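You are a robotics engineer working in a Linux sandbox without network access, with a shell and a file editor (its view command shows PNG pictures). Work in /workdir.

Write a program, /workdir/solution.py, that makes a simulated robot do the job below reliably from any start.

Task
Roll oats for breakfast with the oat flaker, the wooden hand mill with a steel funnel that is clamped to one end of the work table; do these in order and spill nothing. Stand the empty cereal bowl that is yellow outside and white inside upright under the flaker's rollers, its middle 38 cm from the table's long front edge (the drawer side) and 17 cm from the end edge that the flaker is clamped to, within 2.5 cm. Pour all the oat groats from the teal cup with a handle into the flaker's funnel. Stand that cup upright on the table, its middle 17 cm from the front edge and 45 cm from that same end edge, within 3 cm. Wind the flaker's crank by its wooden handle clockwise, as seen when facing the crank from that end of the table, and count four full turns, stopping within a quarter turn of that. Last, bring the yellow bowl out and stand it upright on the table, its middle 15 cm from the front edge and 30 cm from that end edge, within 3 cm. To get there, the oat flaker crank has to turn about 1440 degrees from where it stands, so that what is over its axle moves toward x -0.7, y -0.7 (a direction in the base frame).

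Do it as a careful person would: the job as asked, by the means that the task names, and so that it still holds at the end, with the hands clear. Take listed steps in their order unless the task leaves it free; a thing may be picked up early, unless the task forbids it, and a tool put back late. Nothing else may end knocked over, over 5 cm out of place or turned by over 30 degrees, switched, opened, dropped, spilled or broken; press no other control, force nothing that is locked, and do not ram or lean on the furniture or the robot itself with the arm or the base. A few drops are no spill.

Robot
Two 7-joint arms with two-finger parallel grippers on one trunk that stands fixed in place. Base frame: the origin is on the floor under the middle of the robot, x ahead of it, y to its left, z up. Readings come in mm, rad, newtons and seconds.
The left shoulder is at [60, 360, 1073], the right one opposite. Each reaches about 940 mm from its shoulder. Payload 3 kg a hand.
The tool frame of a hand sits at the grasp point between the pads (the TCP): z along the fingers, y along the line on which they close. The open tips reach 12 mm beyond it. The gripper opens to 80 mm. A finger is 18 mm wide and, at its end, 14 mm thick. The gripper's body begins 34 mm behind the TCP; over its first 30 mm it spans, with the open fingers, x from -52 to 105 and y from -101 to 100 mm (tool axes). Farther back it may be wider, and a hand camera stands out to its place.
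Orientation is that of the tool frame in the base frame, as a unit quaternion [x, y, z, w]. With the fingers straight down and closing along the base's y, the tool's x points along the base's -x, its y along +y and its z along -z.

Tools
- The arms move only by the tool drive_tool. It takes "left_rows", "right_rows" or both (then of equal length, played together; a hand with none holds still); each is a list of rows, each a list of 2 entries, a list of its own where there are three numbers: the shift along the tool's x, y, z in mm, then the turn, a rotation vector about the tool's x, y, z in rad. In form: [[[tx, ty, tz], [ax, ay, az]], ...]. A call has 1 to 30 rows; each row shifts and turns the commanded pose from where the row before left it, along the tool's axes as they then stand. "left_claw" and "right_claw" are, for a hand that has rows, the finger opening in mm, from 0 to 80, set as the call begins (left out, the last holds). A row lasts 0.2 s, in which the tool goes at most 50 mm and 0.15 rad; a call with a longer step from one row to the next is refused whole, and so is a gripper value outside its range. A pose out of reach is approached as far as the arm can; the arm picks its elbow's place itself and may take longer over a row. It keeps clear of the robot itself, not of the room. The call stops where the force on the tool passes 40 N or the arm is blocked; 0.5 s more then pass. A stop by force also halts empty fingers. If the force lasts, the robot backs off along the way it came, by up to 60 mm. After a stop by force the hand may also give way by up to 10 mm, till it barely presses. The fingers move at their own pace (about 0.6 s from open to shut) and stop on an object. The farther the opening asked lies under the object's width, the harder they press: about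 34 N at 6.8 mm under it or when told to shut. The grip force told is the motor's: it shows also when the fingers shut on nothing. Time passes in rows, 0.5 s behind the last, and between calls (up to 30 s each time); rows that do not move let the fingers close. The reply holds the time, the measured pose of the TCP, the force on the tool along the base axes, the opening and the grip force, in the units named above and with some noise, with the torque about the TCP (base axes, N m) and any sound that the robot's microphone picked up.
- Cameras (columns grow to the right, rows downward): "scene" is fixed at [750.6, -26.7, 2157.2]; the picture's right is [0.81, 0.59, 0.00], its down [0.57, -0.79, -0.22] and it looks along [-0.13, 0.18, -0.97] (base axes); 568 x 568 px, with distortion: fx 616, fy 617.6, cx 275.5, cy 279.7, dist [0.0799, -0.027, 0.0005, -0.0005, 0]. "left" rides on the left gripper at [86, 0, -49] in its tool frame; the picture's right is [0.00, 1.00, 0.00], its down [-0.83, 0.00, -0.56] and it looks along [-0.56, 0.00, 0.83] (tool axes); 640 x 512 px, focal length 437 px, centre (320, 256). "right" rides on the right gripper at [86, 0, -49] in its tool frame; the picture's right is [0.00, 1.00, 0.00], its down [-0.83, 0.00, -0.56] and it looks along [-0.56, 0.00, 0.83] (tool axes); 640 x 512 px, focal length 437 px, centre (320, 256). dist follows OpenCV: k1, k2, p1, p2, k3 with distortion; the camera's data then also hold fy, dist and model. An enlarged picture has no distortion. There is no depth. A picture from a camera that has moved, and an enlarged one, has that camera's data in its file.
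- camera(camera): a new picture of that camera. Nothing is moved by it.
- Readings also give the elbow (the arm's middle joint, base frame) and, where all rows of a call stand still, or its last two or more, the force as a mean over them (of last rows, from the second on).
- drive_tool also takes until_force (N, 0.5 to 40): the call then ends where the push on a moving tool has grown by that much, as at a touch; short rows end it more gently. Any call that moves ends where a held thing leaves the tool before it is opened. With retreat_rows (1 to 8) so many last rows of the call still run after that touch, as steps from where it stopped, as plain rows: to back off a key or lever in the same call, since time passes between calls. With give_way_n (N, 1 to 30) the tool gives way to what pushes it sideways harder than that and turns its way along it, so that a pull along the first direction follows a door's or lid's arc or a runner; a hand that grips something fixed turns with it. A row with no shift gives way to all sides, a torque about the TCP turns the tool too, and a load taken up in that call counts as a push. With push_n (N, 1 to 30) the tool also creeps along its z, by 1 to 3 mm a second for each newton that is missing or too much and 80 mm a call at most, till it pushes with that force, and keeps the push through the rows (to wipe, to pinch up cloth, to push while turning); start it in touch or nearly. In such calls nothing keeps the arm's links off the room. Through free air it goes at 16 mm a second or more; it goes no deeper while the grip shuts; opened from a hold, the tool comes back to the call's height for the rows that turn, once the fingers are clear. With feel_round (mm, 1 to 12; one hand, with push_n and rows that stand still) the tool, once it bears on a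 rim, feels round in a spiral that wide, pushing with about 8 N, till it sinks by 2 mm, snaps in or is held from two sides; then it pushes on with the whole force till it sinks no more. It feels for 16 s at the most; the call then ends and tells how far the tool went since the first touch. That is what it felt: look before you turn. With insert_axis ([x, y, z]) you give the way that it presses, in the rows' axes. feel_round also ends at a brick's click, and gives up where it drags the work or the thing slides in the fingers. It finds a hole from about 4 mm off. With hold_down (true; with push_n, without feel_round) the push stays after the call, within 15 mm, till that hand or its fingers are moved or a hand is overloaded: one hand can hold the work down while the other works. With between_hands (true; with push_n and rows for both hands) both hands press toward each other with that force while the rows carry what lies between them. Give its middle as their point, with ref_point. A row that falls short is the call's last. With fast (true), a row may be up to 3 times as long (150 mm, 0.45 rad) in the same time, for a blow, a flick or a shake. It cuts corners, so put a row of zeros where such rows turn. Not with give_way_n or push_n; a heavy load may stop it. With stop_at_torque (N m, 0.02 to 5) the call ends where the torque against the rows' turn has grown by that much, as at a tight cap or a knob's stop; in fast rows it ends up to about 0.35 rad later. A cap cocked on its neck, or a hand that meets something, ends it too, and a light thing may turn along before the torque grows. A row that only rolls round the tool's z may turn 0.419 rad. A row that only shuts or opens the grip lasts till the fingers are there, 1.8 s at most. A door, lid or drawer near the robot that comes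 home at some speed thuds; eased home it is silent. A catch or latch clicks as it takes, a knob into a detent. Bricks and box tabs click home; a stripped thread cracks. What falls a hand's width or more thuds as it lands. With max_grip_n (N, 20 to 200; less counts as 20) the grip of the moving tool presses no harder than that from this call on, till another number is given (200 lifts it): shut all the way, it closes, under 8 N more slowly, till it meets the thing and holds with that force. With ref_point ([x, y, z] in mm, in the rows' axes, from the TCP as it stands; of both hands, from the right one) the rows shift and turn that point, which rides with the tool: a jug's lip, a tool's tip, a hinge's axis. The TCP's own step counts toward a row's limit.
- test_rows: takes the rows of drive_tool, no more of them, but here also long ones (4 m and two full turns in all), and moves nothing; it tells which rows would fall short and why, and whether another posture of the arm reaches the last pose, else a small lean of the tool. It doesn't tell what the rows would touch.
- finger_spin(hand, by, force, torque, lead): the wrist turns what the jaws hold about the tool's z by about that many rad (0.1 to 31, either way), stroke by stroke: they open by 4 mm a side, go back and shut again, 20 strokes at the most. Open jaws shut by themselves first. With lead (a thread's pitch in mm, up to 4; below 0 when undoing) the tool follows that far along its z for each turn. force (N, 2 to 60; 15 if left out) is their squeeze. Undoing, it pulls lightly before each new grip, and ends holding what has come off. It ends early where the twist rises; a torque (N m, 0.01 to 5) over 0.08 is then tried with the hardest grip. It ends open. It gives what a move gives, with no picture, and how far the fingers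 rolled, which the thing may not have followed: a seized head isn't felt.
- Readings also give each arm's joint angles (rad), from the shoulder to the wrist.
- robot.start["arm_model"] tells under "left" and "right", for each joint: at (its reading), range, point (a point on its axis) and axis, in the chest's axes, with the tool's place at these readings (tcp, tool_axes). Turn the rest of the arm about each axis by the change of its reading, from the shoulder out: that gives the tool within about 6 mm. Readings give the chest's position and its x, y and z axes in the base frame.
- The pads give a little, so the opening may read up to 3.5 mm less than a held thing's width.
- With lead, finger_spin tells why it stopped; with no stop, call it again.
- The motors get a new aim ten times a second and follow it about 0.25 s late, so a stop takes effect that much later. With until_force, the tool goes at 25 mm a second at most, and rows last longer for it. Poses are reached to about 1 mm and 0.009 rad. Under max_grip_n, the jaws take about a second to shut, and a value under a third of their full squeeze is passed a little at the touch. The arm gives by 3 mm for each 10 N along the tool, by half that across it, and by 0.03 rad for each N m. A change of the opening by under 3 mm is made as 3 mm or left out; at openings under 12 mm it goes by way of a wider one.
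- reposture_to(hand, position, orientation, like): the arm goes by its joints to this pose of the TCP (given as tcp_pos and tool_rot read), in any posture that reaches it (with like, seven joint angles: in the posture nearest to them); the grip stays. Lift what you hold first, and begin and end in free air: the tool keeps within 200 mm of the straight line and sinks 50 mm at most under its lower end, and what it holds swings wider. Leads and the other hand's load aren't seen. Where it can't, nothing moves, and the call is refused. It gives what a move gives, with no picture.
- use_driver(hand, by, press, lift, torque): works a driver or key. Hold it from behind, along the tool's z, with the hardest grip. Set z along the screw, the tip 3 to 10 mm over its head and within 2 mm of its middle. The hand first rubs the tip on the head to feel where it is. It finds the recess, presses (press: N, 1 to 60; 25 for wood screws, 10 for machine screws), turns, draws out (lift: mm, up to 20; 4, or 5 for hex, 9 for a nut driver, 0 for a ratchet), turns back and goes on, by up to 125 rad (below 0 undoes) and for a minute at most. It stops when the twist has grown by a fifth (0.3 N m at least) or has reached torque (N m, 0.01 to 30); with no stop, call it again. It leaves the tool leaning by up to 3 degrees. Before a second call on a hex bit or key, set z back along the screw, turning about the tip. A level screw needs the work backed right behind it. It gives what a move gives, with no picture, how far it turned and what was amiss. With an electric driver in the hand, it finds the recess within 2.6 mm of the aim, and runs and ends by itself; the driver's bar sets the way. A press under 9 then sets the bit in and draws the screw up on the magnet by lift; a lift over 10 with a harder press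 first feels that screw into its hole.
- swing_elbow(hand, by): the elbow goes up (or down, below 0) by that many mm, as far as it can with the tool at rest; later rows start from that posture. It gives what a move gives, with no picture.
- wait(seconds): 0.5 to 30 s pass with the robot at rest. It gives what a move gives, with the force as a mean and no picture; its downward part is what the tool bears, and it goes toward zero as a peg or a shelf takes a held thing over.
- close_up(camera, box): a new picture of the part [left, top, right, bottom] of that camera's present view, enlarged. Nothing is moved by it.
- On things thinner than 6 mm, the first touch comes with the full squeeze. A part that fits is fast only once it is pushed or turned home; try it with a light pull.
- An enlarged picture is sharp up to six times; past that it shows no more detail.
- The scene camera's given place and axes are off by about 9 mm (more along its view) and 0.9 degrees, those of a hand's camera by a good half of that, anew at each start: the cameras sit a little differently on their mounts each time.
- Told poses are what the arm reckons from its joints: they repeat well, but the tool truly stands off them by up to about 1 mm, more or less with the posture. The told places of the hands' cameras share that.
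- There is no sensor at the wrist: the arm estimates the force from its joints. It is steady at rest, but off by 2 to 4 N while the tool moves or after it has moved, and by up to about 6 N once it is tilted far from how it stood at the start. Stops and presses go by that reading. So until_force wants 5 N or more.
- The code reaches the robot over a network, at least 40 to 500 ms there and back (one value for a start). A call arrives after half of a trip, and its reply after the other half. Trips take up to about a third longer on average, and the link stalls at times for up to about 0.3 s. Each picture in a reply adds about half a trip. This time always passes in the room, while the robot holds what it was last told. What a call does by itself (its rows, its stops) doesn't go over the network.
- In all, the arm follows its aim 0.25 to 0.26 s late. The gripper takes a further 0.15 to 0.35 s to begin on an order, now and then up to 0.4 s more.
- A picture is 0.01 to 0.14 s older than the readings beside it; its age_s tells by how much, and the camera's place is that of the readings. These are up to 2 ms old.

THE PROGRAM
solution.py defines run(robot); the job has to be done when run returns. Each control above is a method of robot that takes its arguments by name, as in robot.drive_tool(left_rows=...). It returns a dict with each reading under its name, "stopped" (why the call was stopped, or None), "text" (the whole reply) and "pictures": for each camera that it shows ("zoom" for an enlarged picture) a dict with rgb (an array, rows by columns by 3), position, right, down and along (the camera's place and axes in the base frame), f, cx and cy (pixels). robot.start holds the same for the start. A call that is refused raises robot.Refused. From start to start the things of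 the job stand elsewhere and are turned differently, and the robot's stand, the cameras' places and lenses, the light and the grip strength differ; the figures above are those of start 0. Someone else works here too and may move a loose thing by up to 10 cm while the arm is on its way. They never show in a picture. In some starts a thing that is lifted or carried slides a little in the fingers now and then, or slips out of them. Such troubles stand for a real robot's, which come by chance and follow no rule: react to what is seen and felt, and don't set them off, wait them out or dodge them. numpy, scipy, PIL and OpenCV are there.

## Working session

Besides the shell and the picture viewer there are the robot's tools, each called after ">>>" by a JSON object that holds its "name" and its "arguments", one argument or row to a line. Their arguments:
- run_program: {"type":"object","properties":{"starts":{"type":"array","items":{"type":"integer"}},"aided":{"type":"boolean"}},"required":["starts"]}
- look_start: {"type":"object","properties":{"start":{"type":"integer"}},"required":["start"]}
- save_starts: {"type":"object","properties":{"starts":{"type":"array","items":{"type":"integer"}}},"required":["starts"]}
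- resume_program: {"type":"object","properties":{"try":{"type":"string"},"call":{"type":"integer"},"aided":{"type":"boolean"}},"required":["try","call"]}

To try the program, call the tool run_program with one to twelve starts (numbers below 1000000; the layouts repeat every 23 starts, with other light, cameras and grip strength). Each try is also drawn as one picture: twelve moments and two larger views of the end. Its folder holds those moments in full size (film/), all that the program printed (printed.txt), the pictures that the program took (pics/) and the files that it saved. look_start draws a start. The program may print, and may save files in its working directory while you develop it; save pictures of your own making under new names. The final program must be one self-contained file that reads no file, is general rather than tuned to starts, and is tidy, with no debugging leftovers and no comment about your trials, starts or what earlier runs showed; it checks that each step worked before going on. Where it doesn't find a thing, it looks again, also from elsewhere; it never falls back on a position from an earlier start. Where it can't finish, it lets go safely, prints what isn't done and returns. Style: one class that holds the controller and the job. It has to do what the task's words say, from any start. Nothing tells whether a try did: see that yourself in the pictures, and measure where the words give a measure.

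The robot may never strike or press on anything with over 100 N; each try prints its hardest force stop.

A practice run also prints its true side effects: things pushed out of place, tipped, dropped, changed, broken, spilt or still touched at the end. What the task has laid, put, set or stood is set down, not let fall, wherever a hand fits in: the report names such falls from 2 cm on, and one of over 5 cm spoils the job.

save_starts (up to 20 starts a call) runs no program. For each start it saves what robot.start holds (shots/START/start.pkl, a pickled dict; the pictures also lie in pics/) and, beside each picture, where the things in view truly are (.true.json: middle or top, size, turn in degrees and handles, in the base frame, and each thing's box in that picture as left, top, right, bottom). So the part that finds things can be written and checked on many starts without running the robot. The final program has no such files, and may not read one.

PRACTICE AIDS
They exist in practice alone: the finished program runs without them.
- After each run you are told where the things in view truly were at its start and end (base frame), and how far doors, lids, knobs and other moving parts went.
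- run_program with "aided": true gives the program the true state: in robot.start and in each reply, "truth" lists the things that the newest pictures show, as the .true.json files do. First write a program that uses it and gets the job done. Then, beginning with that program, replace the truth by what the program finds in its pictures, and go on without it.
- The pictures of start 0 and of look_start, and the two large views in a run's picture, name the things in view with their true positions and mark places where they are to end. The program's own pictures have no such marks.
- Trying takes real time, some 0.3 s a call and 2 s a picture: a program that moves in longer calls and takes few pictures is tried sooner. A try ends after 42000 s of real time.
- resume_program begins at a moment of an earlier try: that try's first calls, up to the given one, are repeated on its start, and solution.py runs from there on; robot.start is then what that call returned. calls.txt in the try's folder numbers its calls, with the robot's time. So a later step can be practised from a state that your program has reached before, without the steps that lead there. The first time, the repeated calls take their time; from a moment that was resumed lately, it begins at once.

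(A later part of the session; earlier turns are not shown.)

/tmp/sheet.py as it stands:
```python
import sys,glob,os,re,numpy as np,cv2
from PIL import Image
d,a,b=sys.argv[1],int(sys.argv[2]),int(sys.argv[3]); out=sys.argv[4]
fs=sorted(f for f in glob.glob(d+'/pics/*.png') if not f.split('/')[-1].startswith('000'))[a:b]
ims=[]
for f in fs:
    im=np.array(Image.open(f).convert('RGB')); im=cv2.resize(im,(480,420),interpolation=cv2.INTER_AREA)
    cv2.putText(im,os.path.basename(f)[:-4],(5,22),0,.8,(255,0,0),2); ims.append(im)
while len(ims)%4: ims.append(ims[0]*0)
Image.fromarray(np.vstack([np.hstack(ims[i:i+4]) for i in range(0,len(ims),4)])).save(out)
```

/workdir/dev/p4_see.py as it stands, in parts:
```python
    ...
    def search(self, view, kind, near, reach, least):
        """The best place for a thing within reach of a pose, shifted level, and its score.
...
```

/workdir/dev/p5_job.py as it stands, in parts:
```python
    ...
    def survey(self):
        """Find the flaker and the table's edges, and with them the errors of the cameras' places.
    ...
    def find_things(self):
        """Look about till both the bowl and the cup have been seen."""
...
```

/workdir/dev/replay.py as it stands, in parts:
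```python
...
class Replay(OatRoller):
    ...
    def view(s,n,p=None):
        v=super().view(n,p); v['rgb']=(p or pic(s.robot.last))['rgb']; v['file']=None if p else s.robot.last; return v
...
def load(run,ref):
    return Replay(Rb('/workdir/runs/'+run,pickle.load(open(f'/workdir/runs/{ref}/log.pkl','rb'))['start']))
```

View /tmp/a.png

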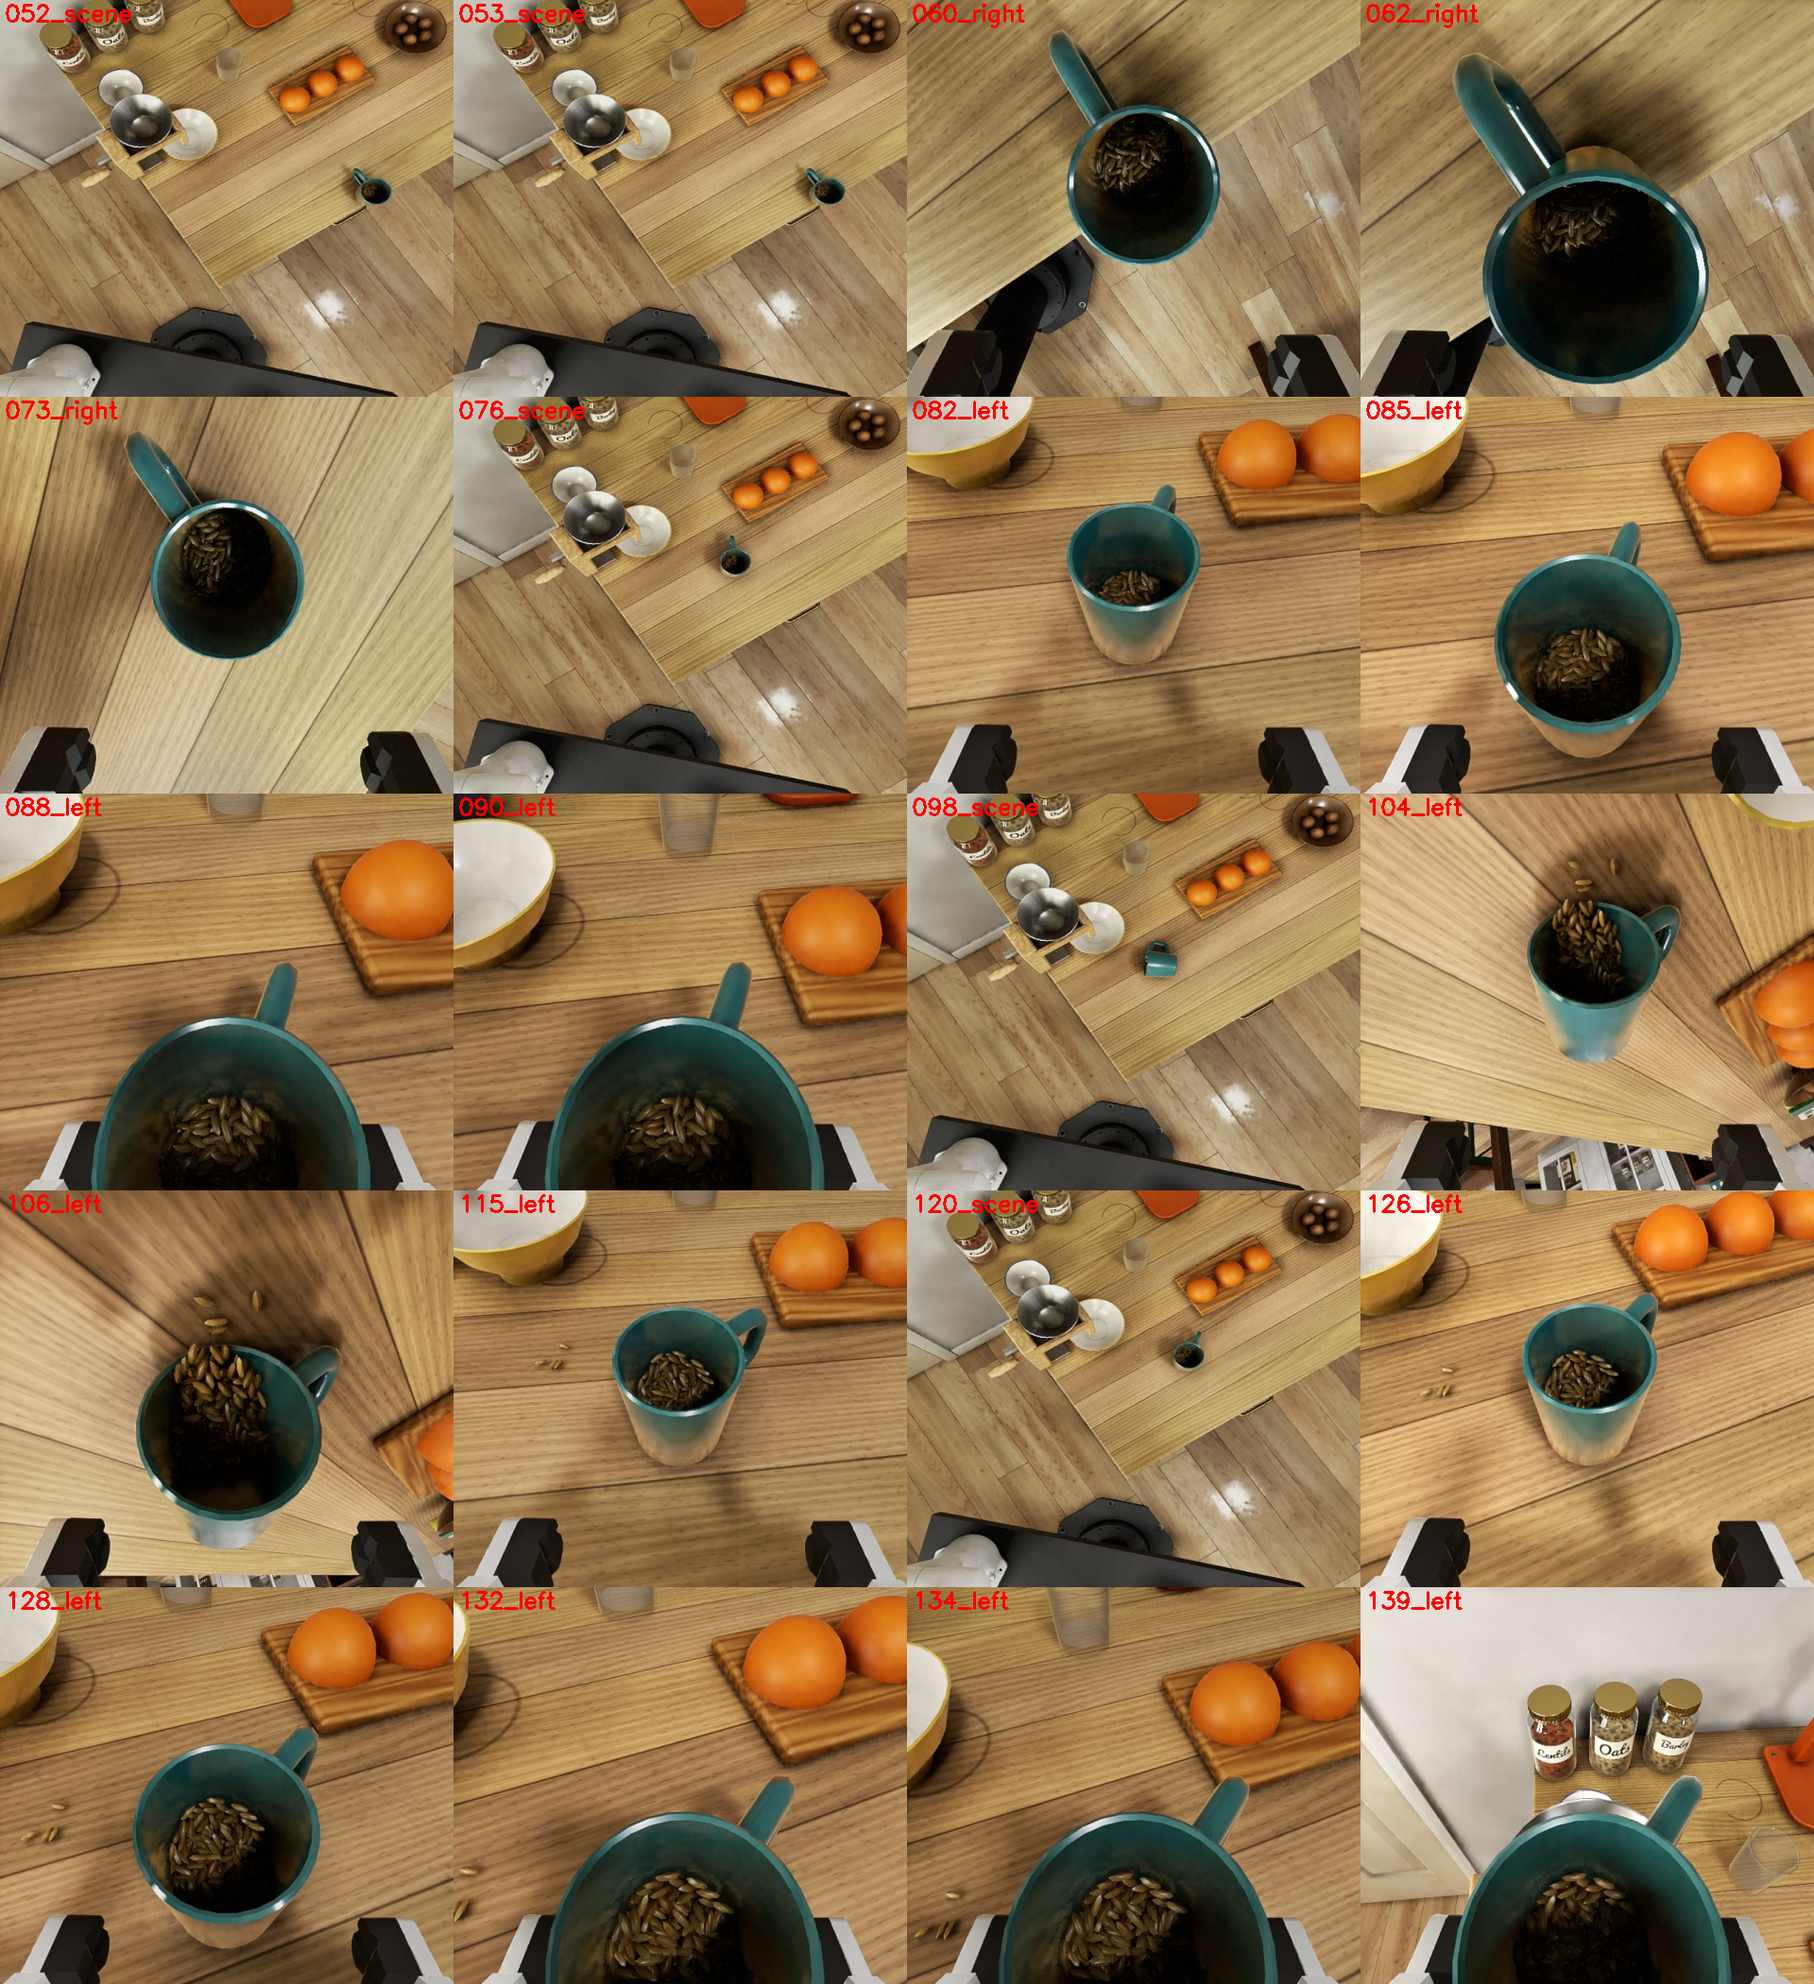

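View /tmp/b.png

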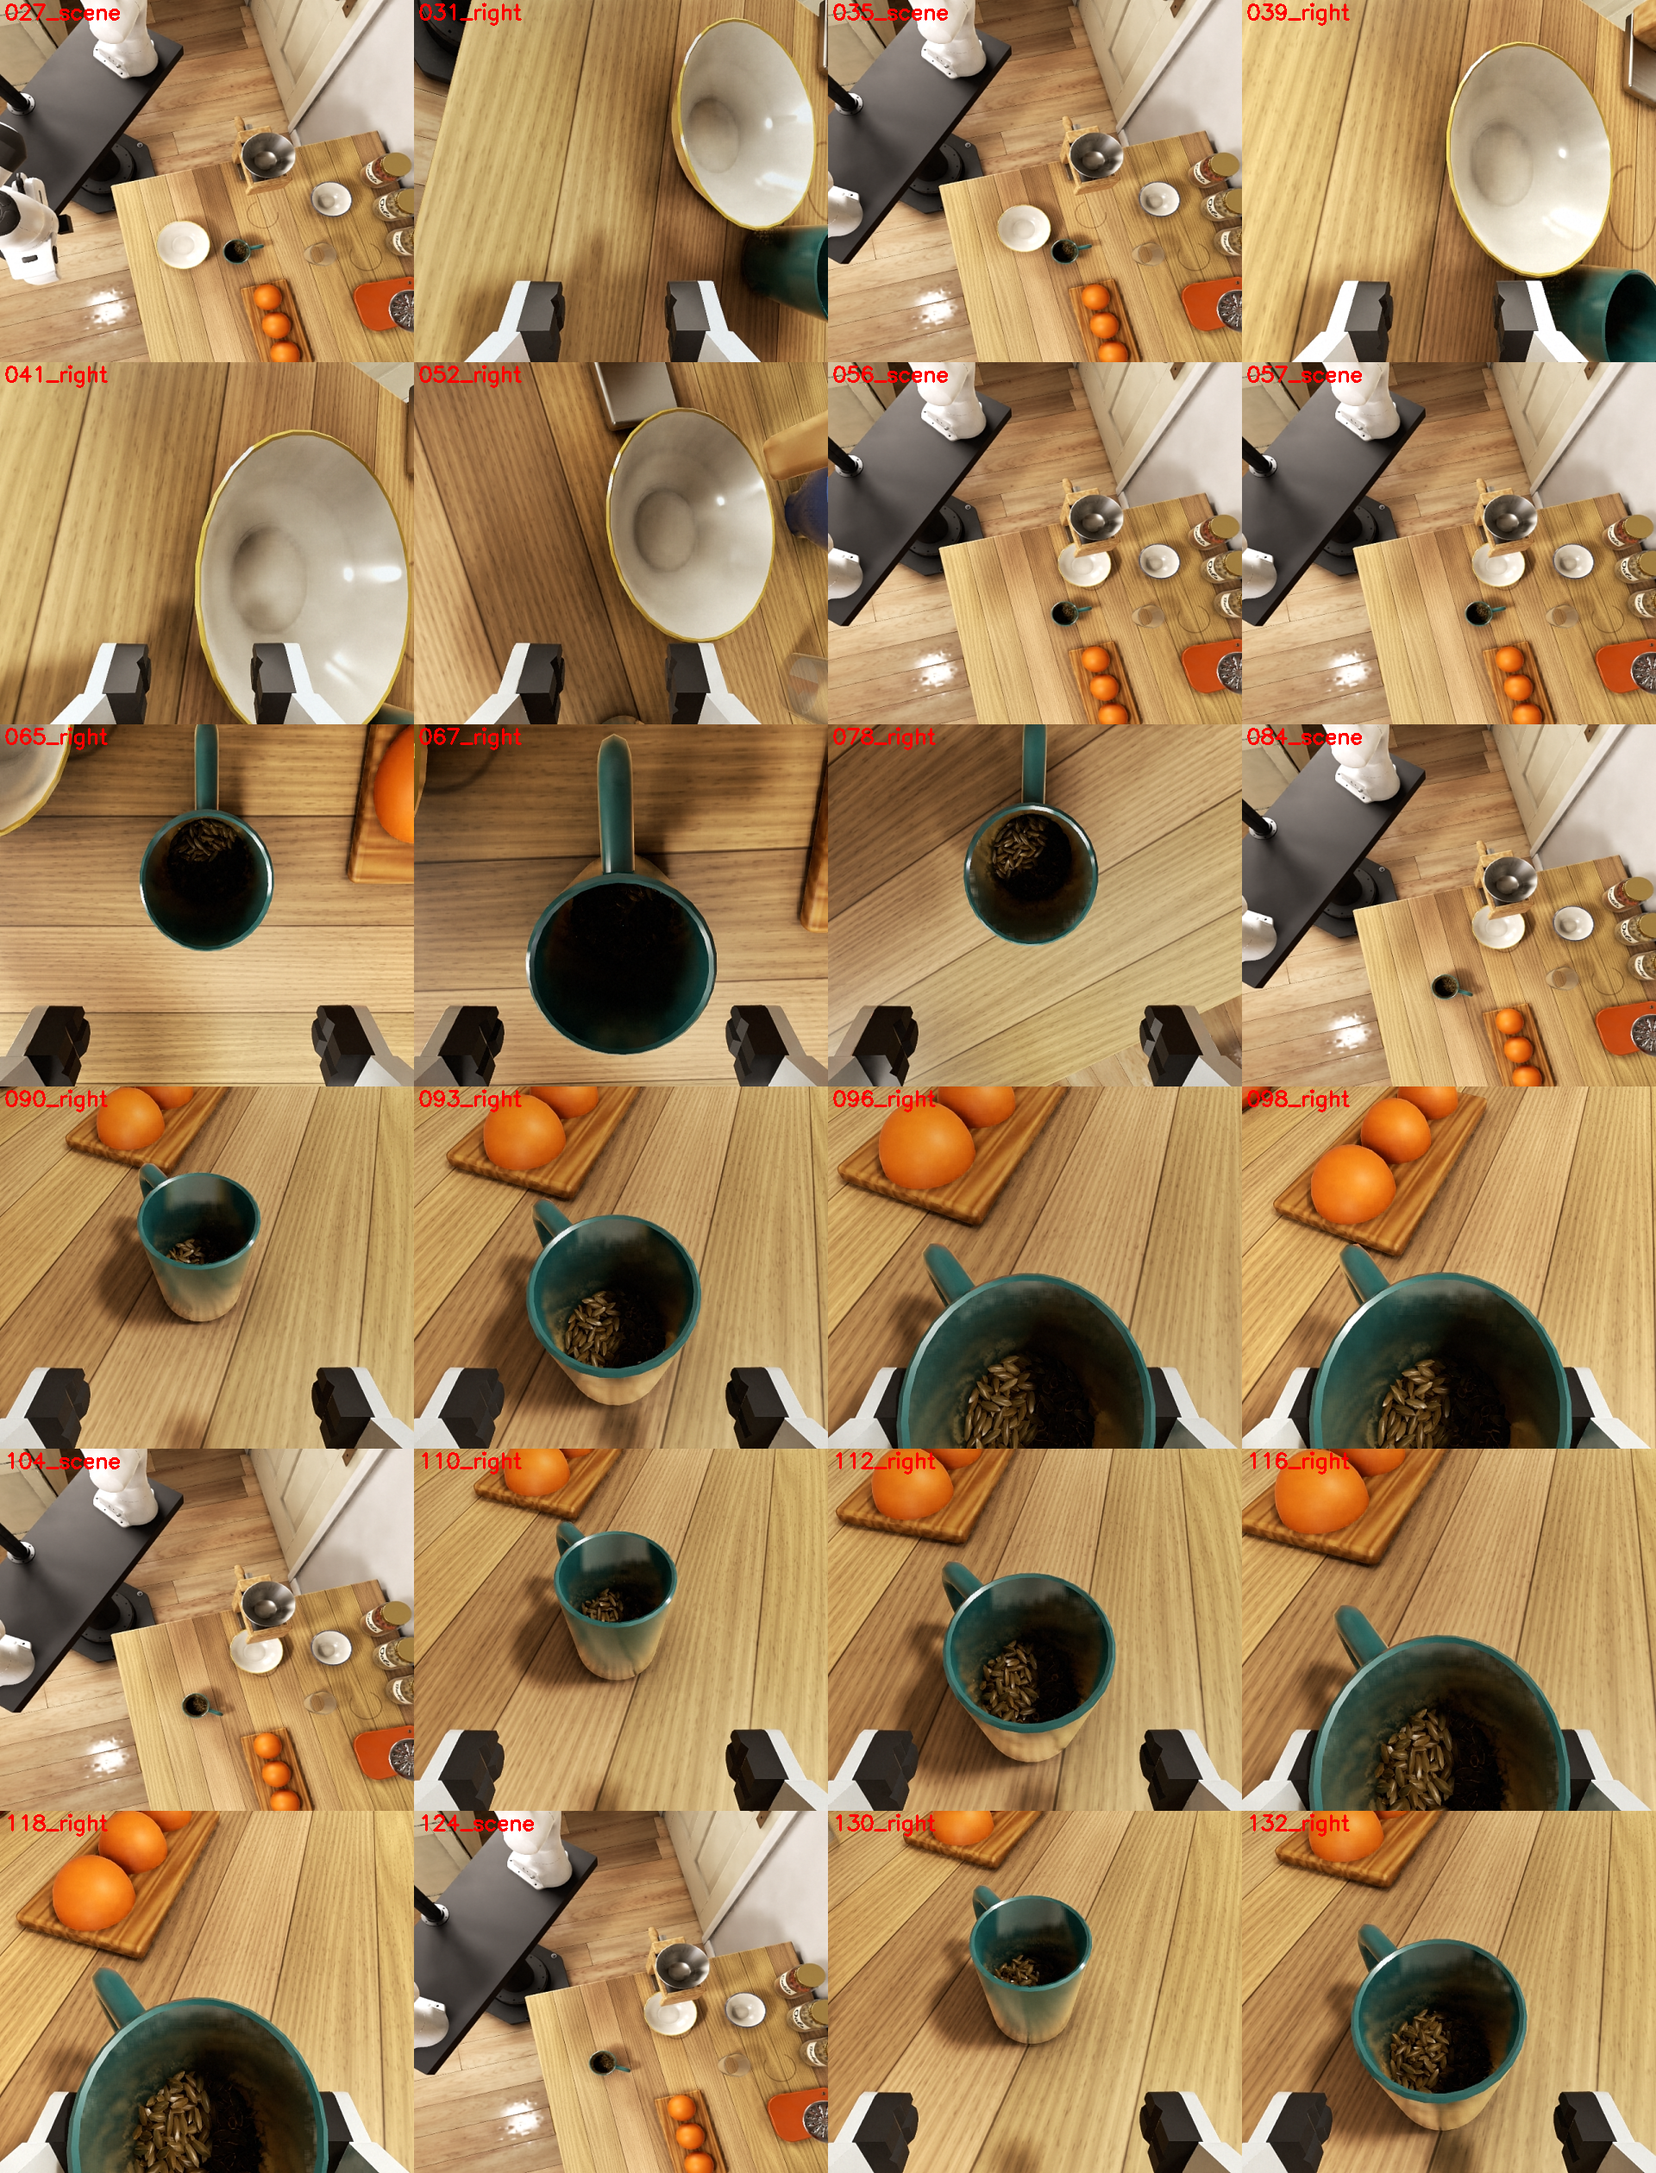

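```bash
cd /workdir && python /tmp/sheet.py runs/044_start3025 10 18 /tmp/a1.png; python /tmp/sheet.py runs/044_start3029 14 22 /tmp/a2.png; python /tmp/sheet.py runs/044_start3032 11 19 /tmp/a3.png; python - <<'EOF'
from PIL import Image; import numpy as np
Image.fromarray(np.vstack([np.array(Image.open(f'/tmp/a{i}.png')) for i in (1,2,3)])).resize((1520,1995)).save('/tmp/a.png')
EOF
cat > /tmp/r5.py <<'EOF'
exec(open('/workdir/dev/replay.py').read())
o=load('044_start3025','043_start3019'); o.survey(); o.find_things(); print(o.things['bowl'][:3,3])
o.state['right_width']=36.
for a in range(2):
    for reach,least in((130,.6),(30,.35)):
        v=o.view('right'); P,q=o.search(v,'bowl',o.things['bowl'],reach,least); o.things['bowl']=P; print(v['file'][-14:],P[:3,3],round(float(q),2))
    if a<1: o.find_things(); print('scene',o.from_afar['bowl'][:3,3],o.things['bowl'][:3,3])
EOF
OMP_NUM_THREADS=1 python /tmp/r5.py | cut -c1-230
```

```text
funnel scene [(0.94, [160.0, 412.0]), (0.38, [-280.0, 168.0]), (0.38, [288.0, 664.0])]
pads right [-1.1 -1.6  0.9]
pads left [ 4.2  4.8 -0.7]
funnel left [(0.94, [84.0, 404.0])]
funnel scene [(0.93, [76.0, 394.0]), (0.25, [166.0, 496.0])]
adjust 5 0.83 [376.7 -48.5 899.9] -44.73 [ 79.5 396.3   0. ] {'scene': [-1.7, -3.1, 13.5, 0.4, 0.1, -0.8], 'right': [-1.2, -2.6, 1.5, -0.5, -0.1, -0.0], 'left': [4.1, 4.7, -1.0, -0.1, 0.1, 0.4]}
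adjust 5 0.85 [376.7 -48.6 899.9] -44.72 [ 79.5 396.3   0. ] {'scene': [-1.7, -3.1, 13.2, 0.4, 0.1, -0.8], 'right': [-1.2, -2.6, 1.5, -0.5, -0.1, -0.0], 'left': [4.1, 4.7, -1.0, -0.1, 0.1, 0.4]}
adjust 5 0.82 [376.1 -47.3 900.2] -44.88 [ 79.6 395.8   0. ] {'scene': [-1.5, -3.0, 13.5, 0.4, 0.1, -0.7], 'right': [-1.5, -2.6, 1.5, -0.5, 0.1, -0.1], 'left': [4.1, 4.8, -1.0, -0.0, 0.1, 0.5]}
adjust 5 0.65 [367.9 -36.8 900.4] -46.98 [ 79.6 396.5   0. ] {'scene': [-3.2, -3.3, 8.5, 0.2, 0.1, 1.0], 'right': [-2.0, -2.2, 1.3, -0.3, 0.4, 0.0], 'left': [3.9, 5.3, -1.1, 0.3, -0.0, -0.1]}
adjust 6 0.86 [376.9 -48.7 899. ] -44.76 [ 79.8 396.6   0. ] {'scene': [-1.5, -3.8, 13.4, 0.4, 0.1, -0.8], 'right': [-1.1, -2.5, 1.5, -0.5, -0.1, -0.0], 'left': [4.2, 4.7, -0.9, -0.1, -0.0, 0.4]}
[151.5 113.    0. ]
/035_right.png [146. 102.   0.] 0.97
/037_right.png [112.   70.5   0. ] 0.54
scene [110.5  75.5   0. ] [112.   70.5   0. ]
/045_right.png [111.  71.   0.] 0.92
/047_right.png [110.5  70.5   0. ] 0.96
```

View /tmp/a.png

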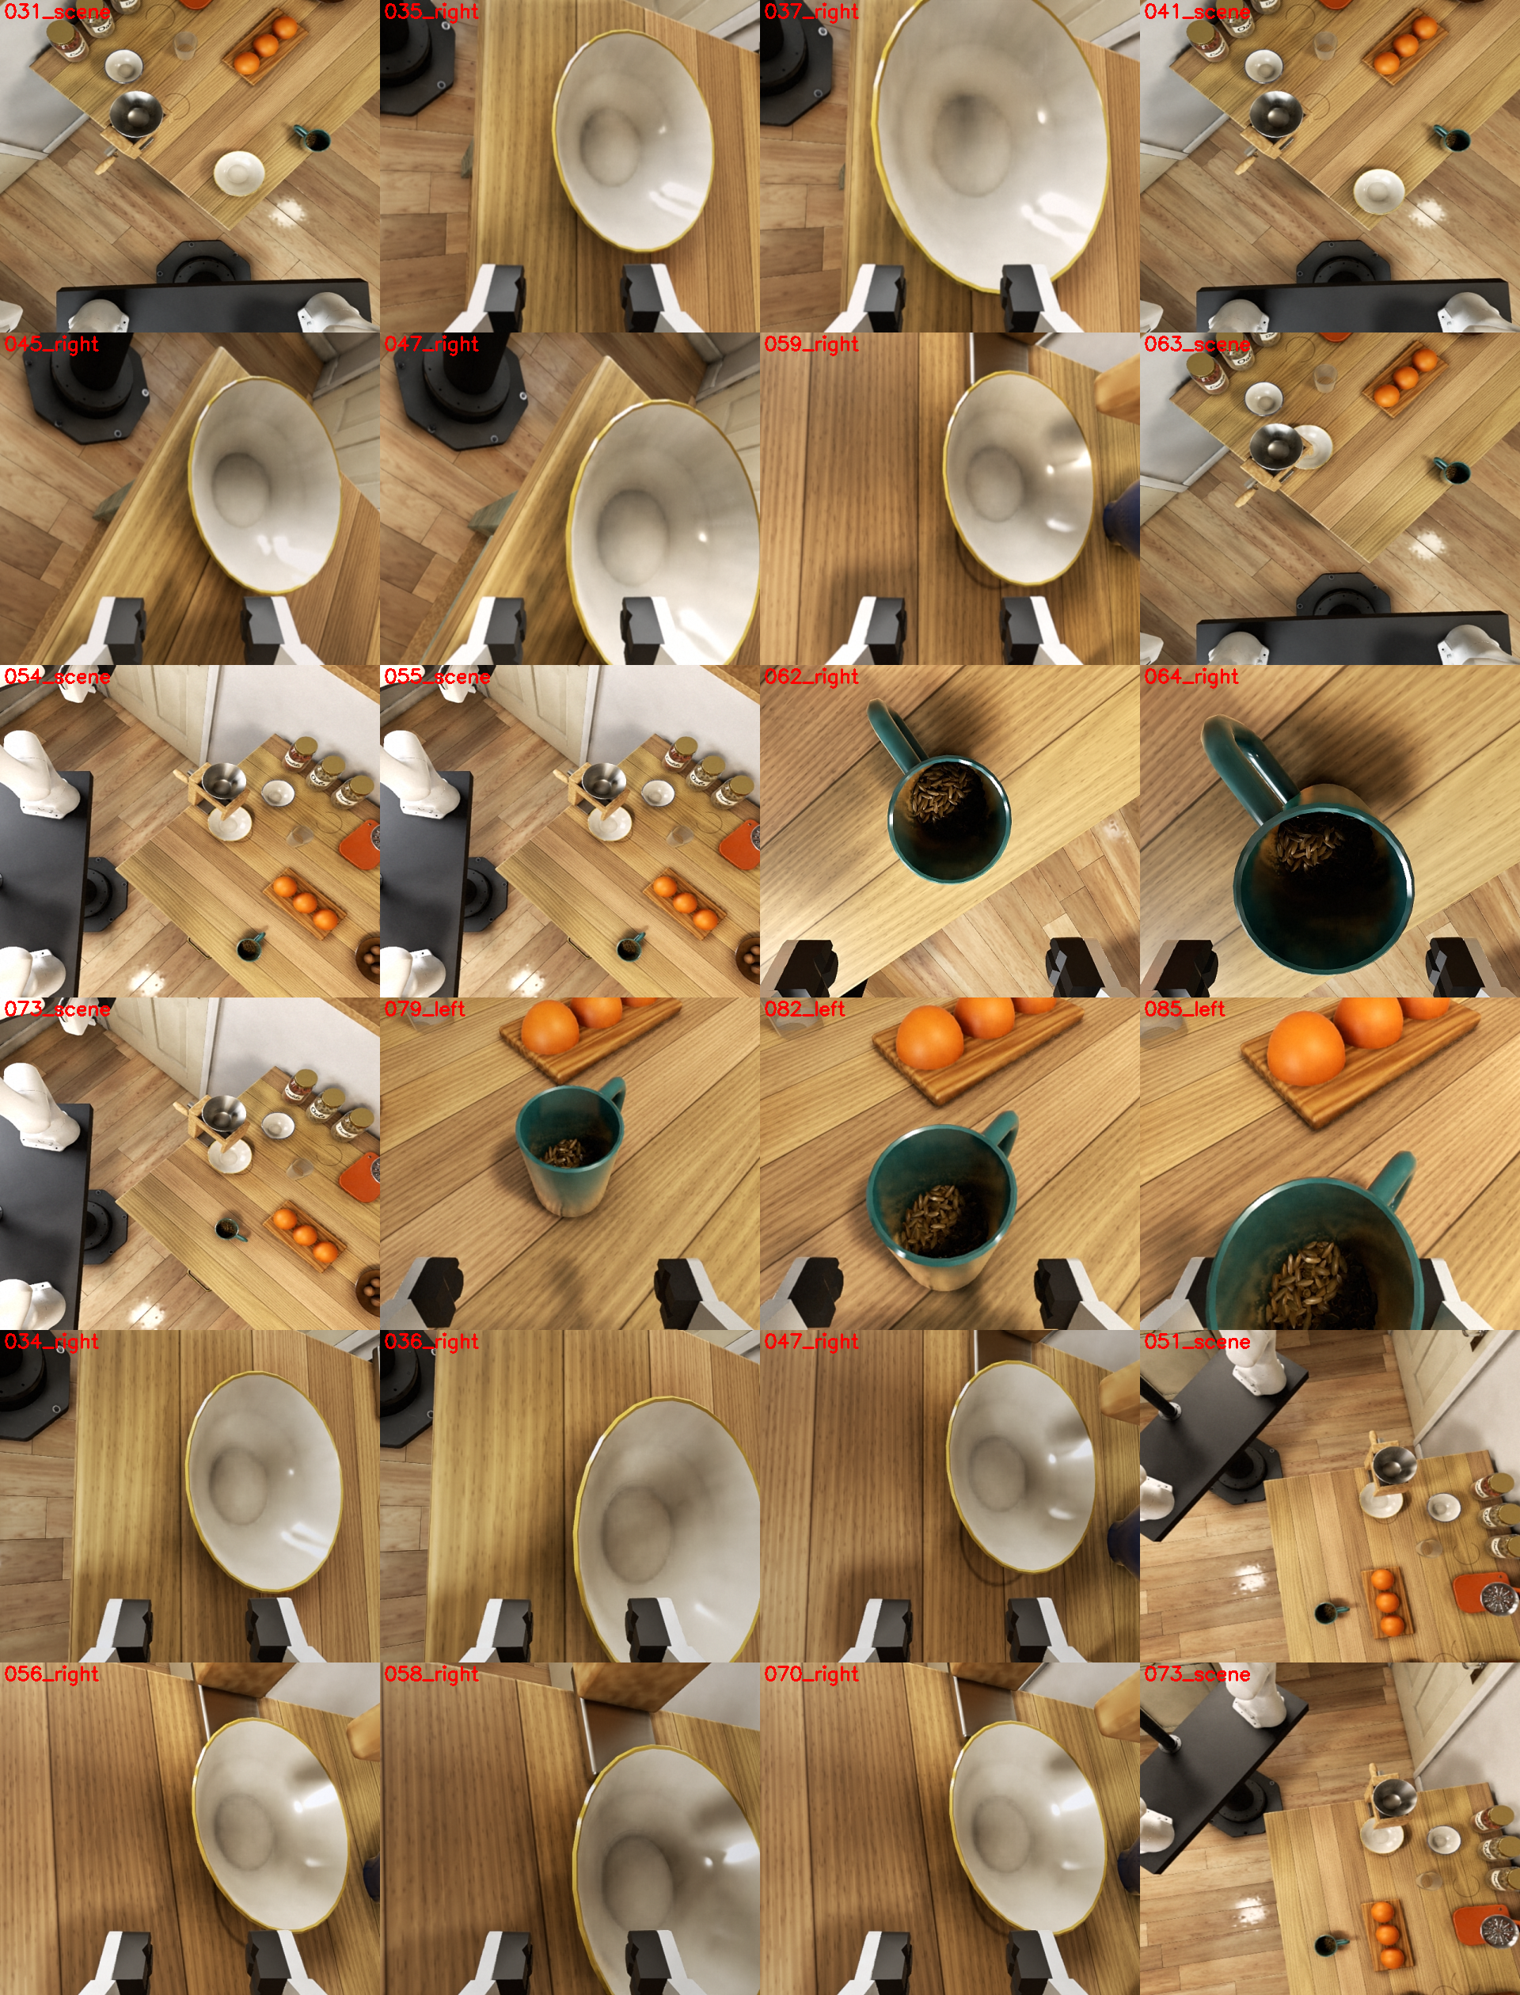

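```bash
cd /workdir && cmp solution.py /tmp/solution_v25.py && echo same && wc -l solution.py && grep -n -i -E "truth|open\(|pickle|imwrite|debug|start [0-9]" solution.py | head; ls runs | tail -15
```

```text
same
1478 solution.py
042_start3023
043_start3019
043_start3023
044_start3024
044_start3025
044_start3026
044_start3027
044_start3028
044_start3029
044_start3030
044_start3031
044_start3032
044_start3033
044_start3034
044_start3035
```

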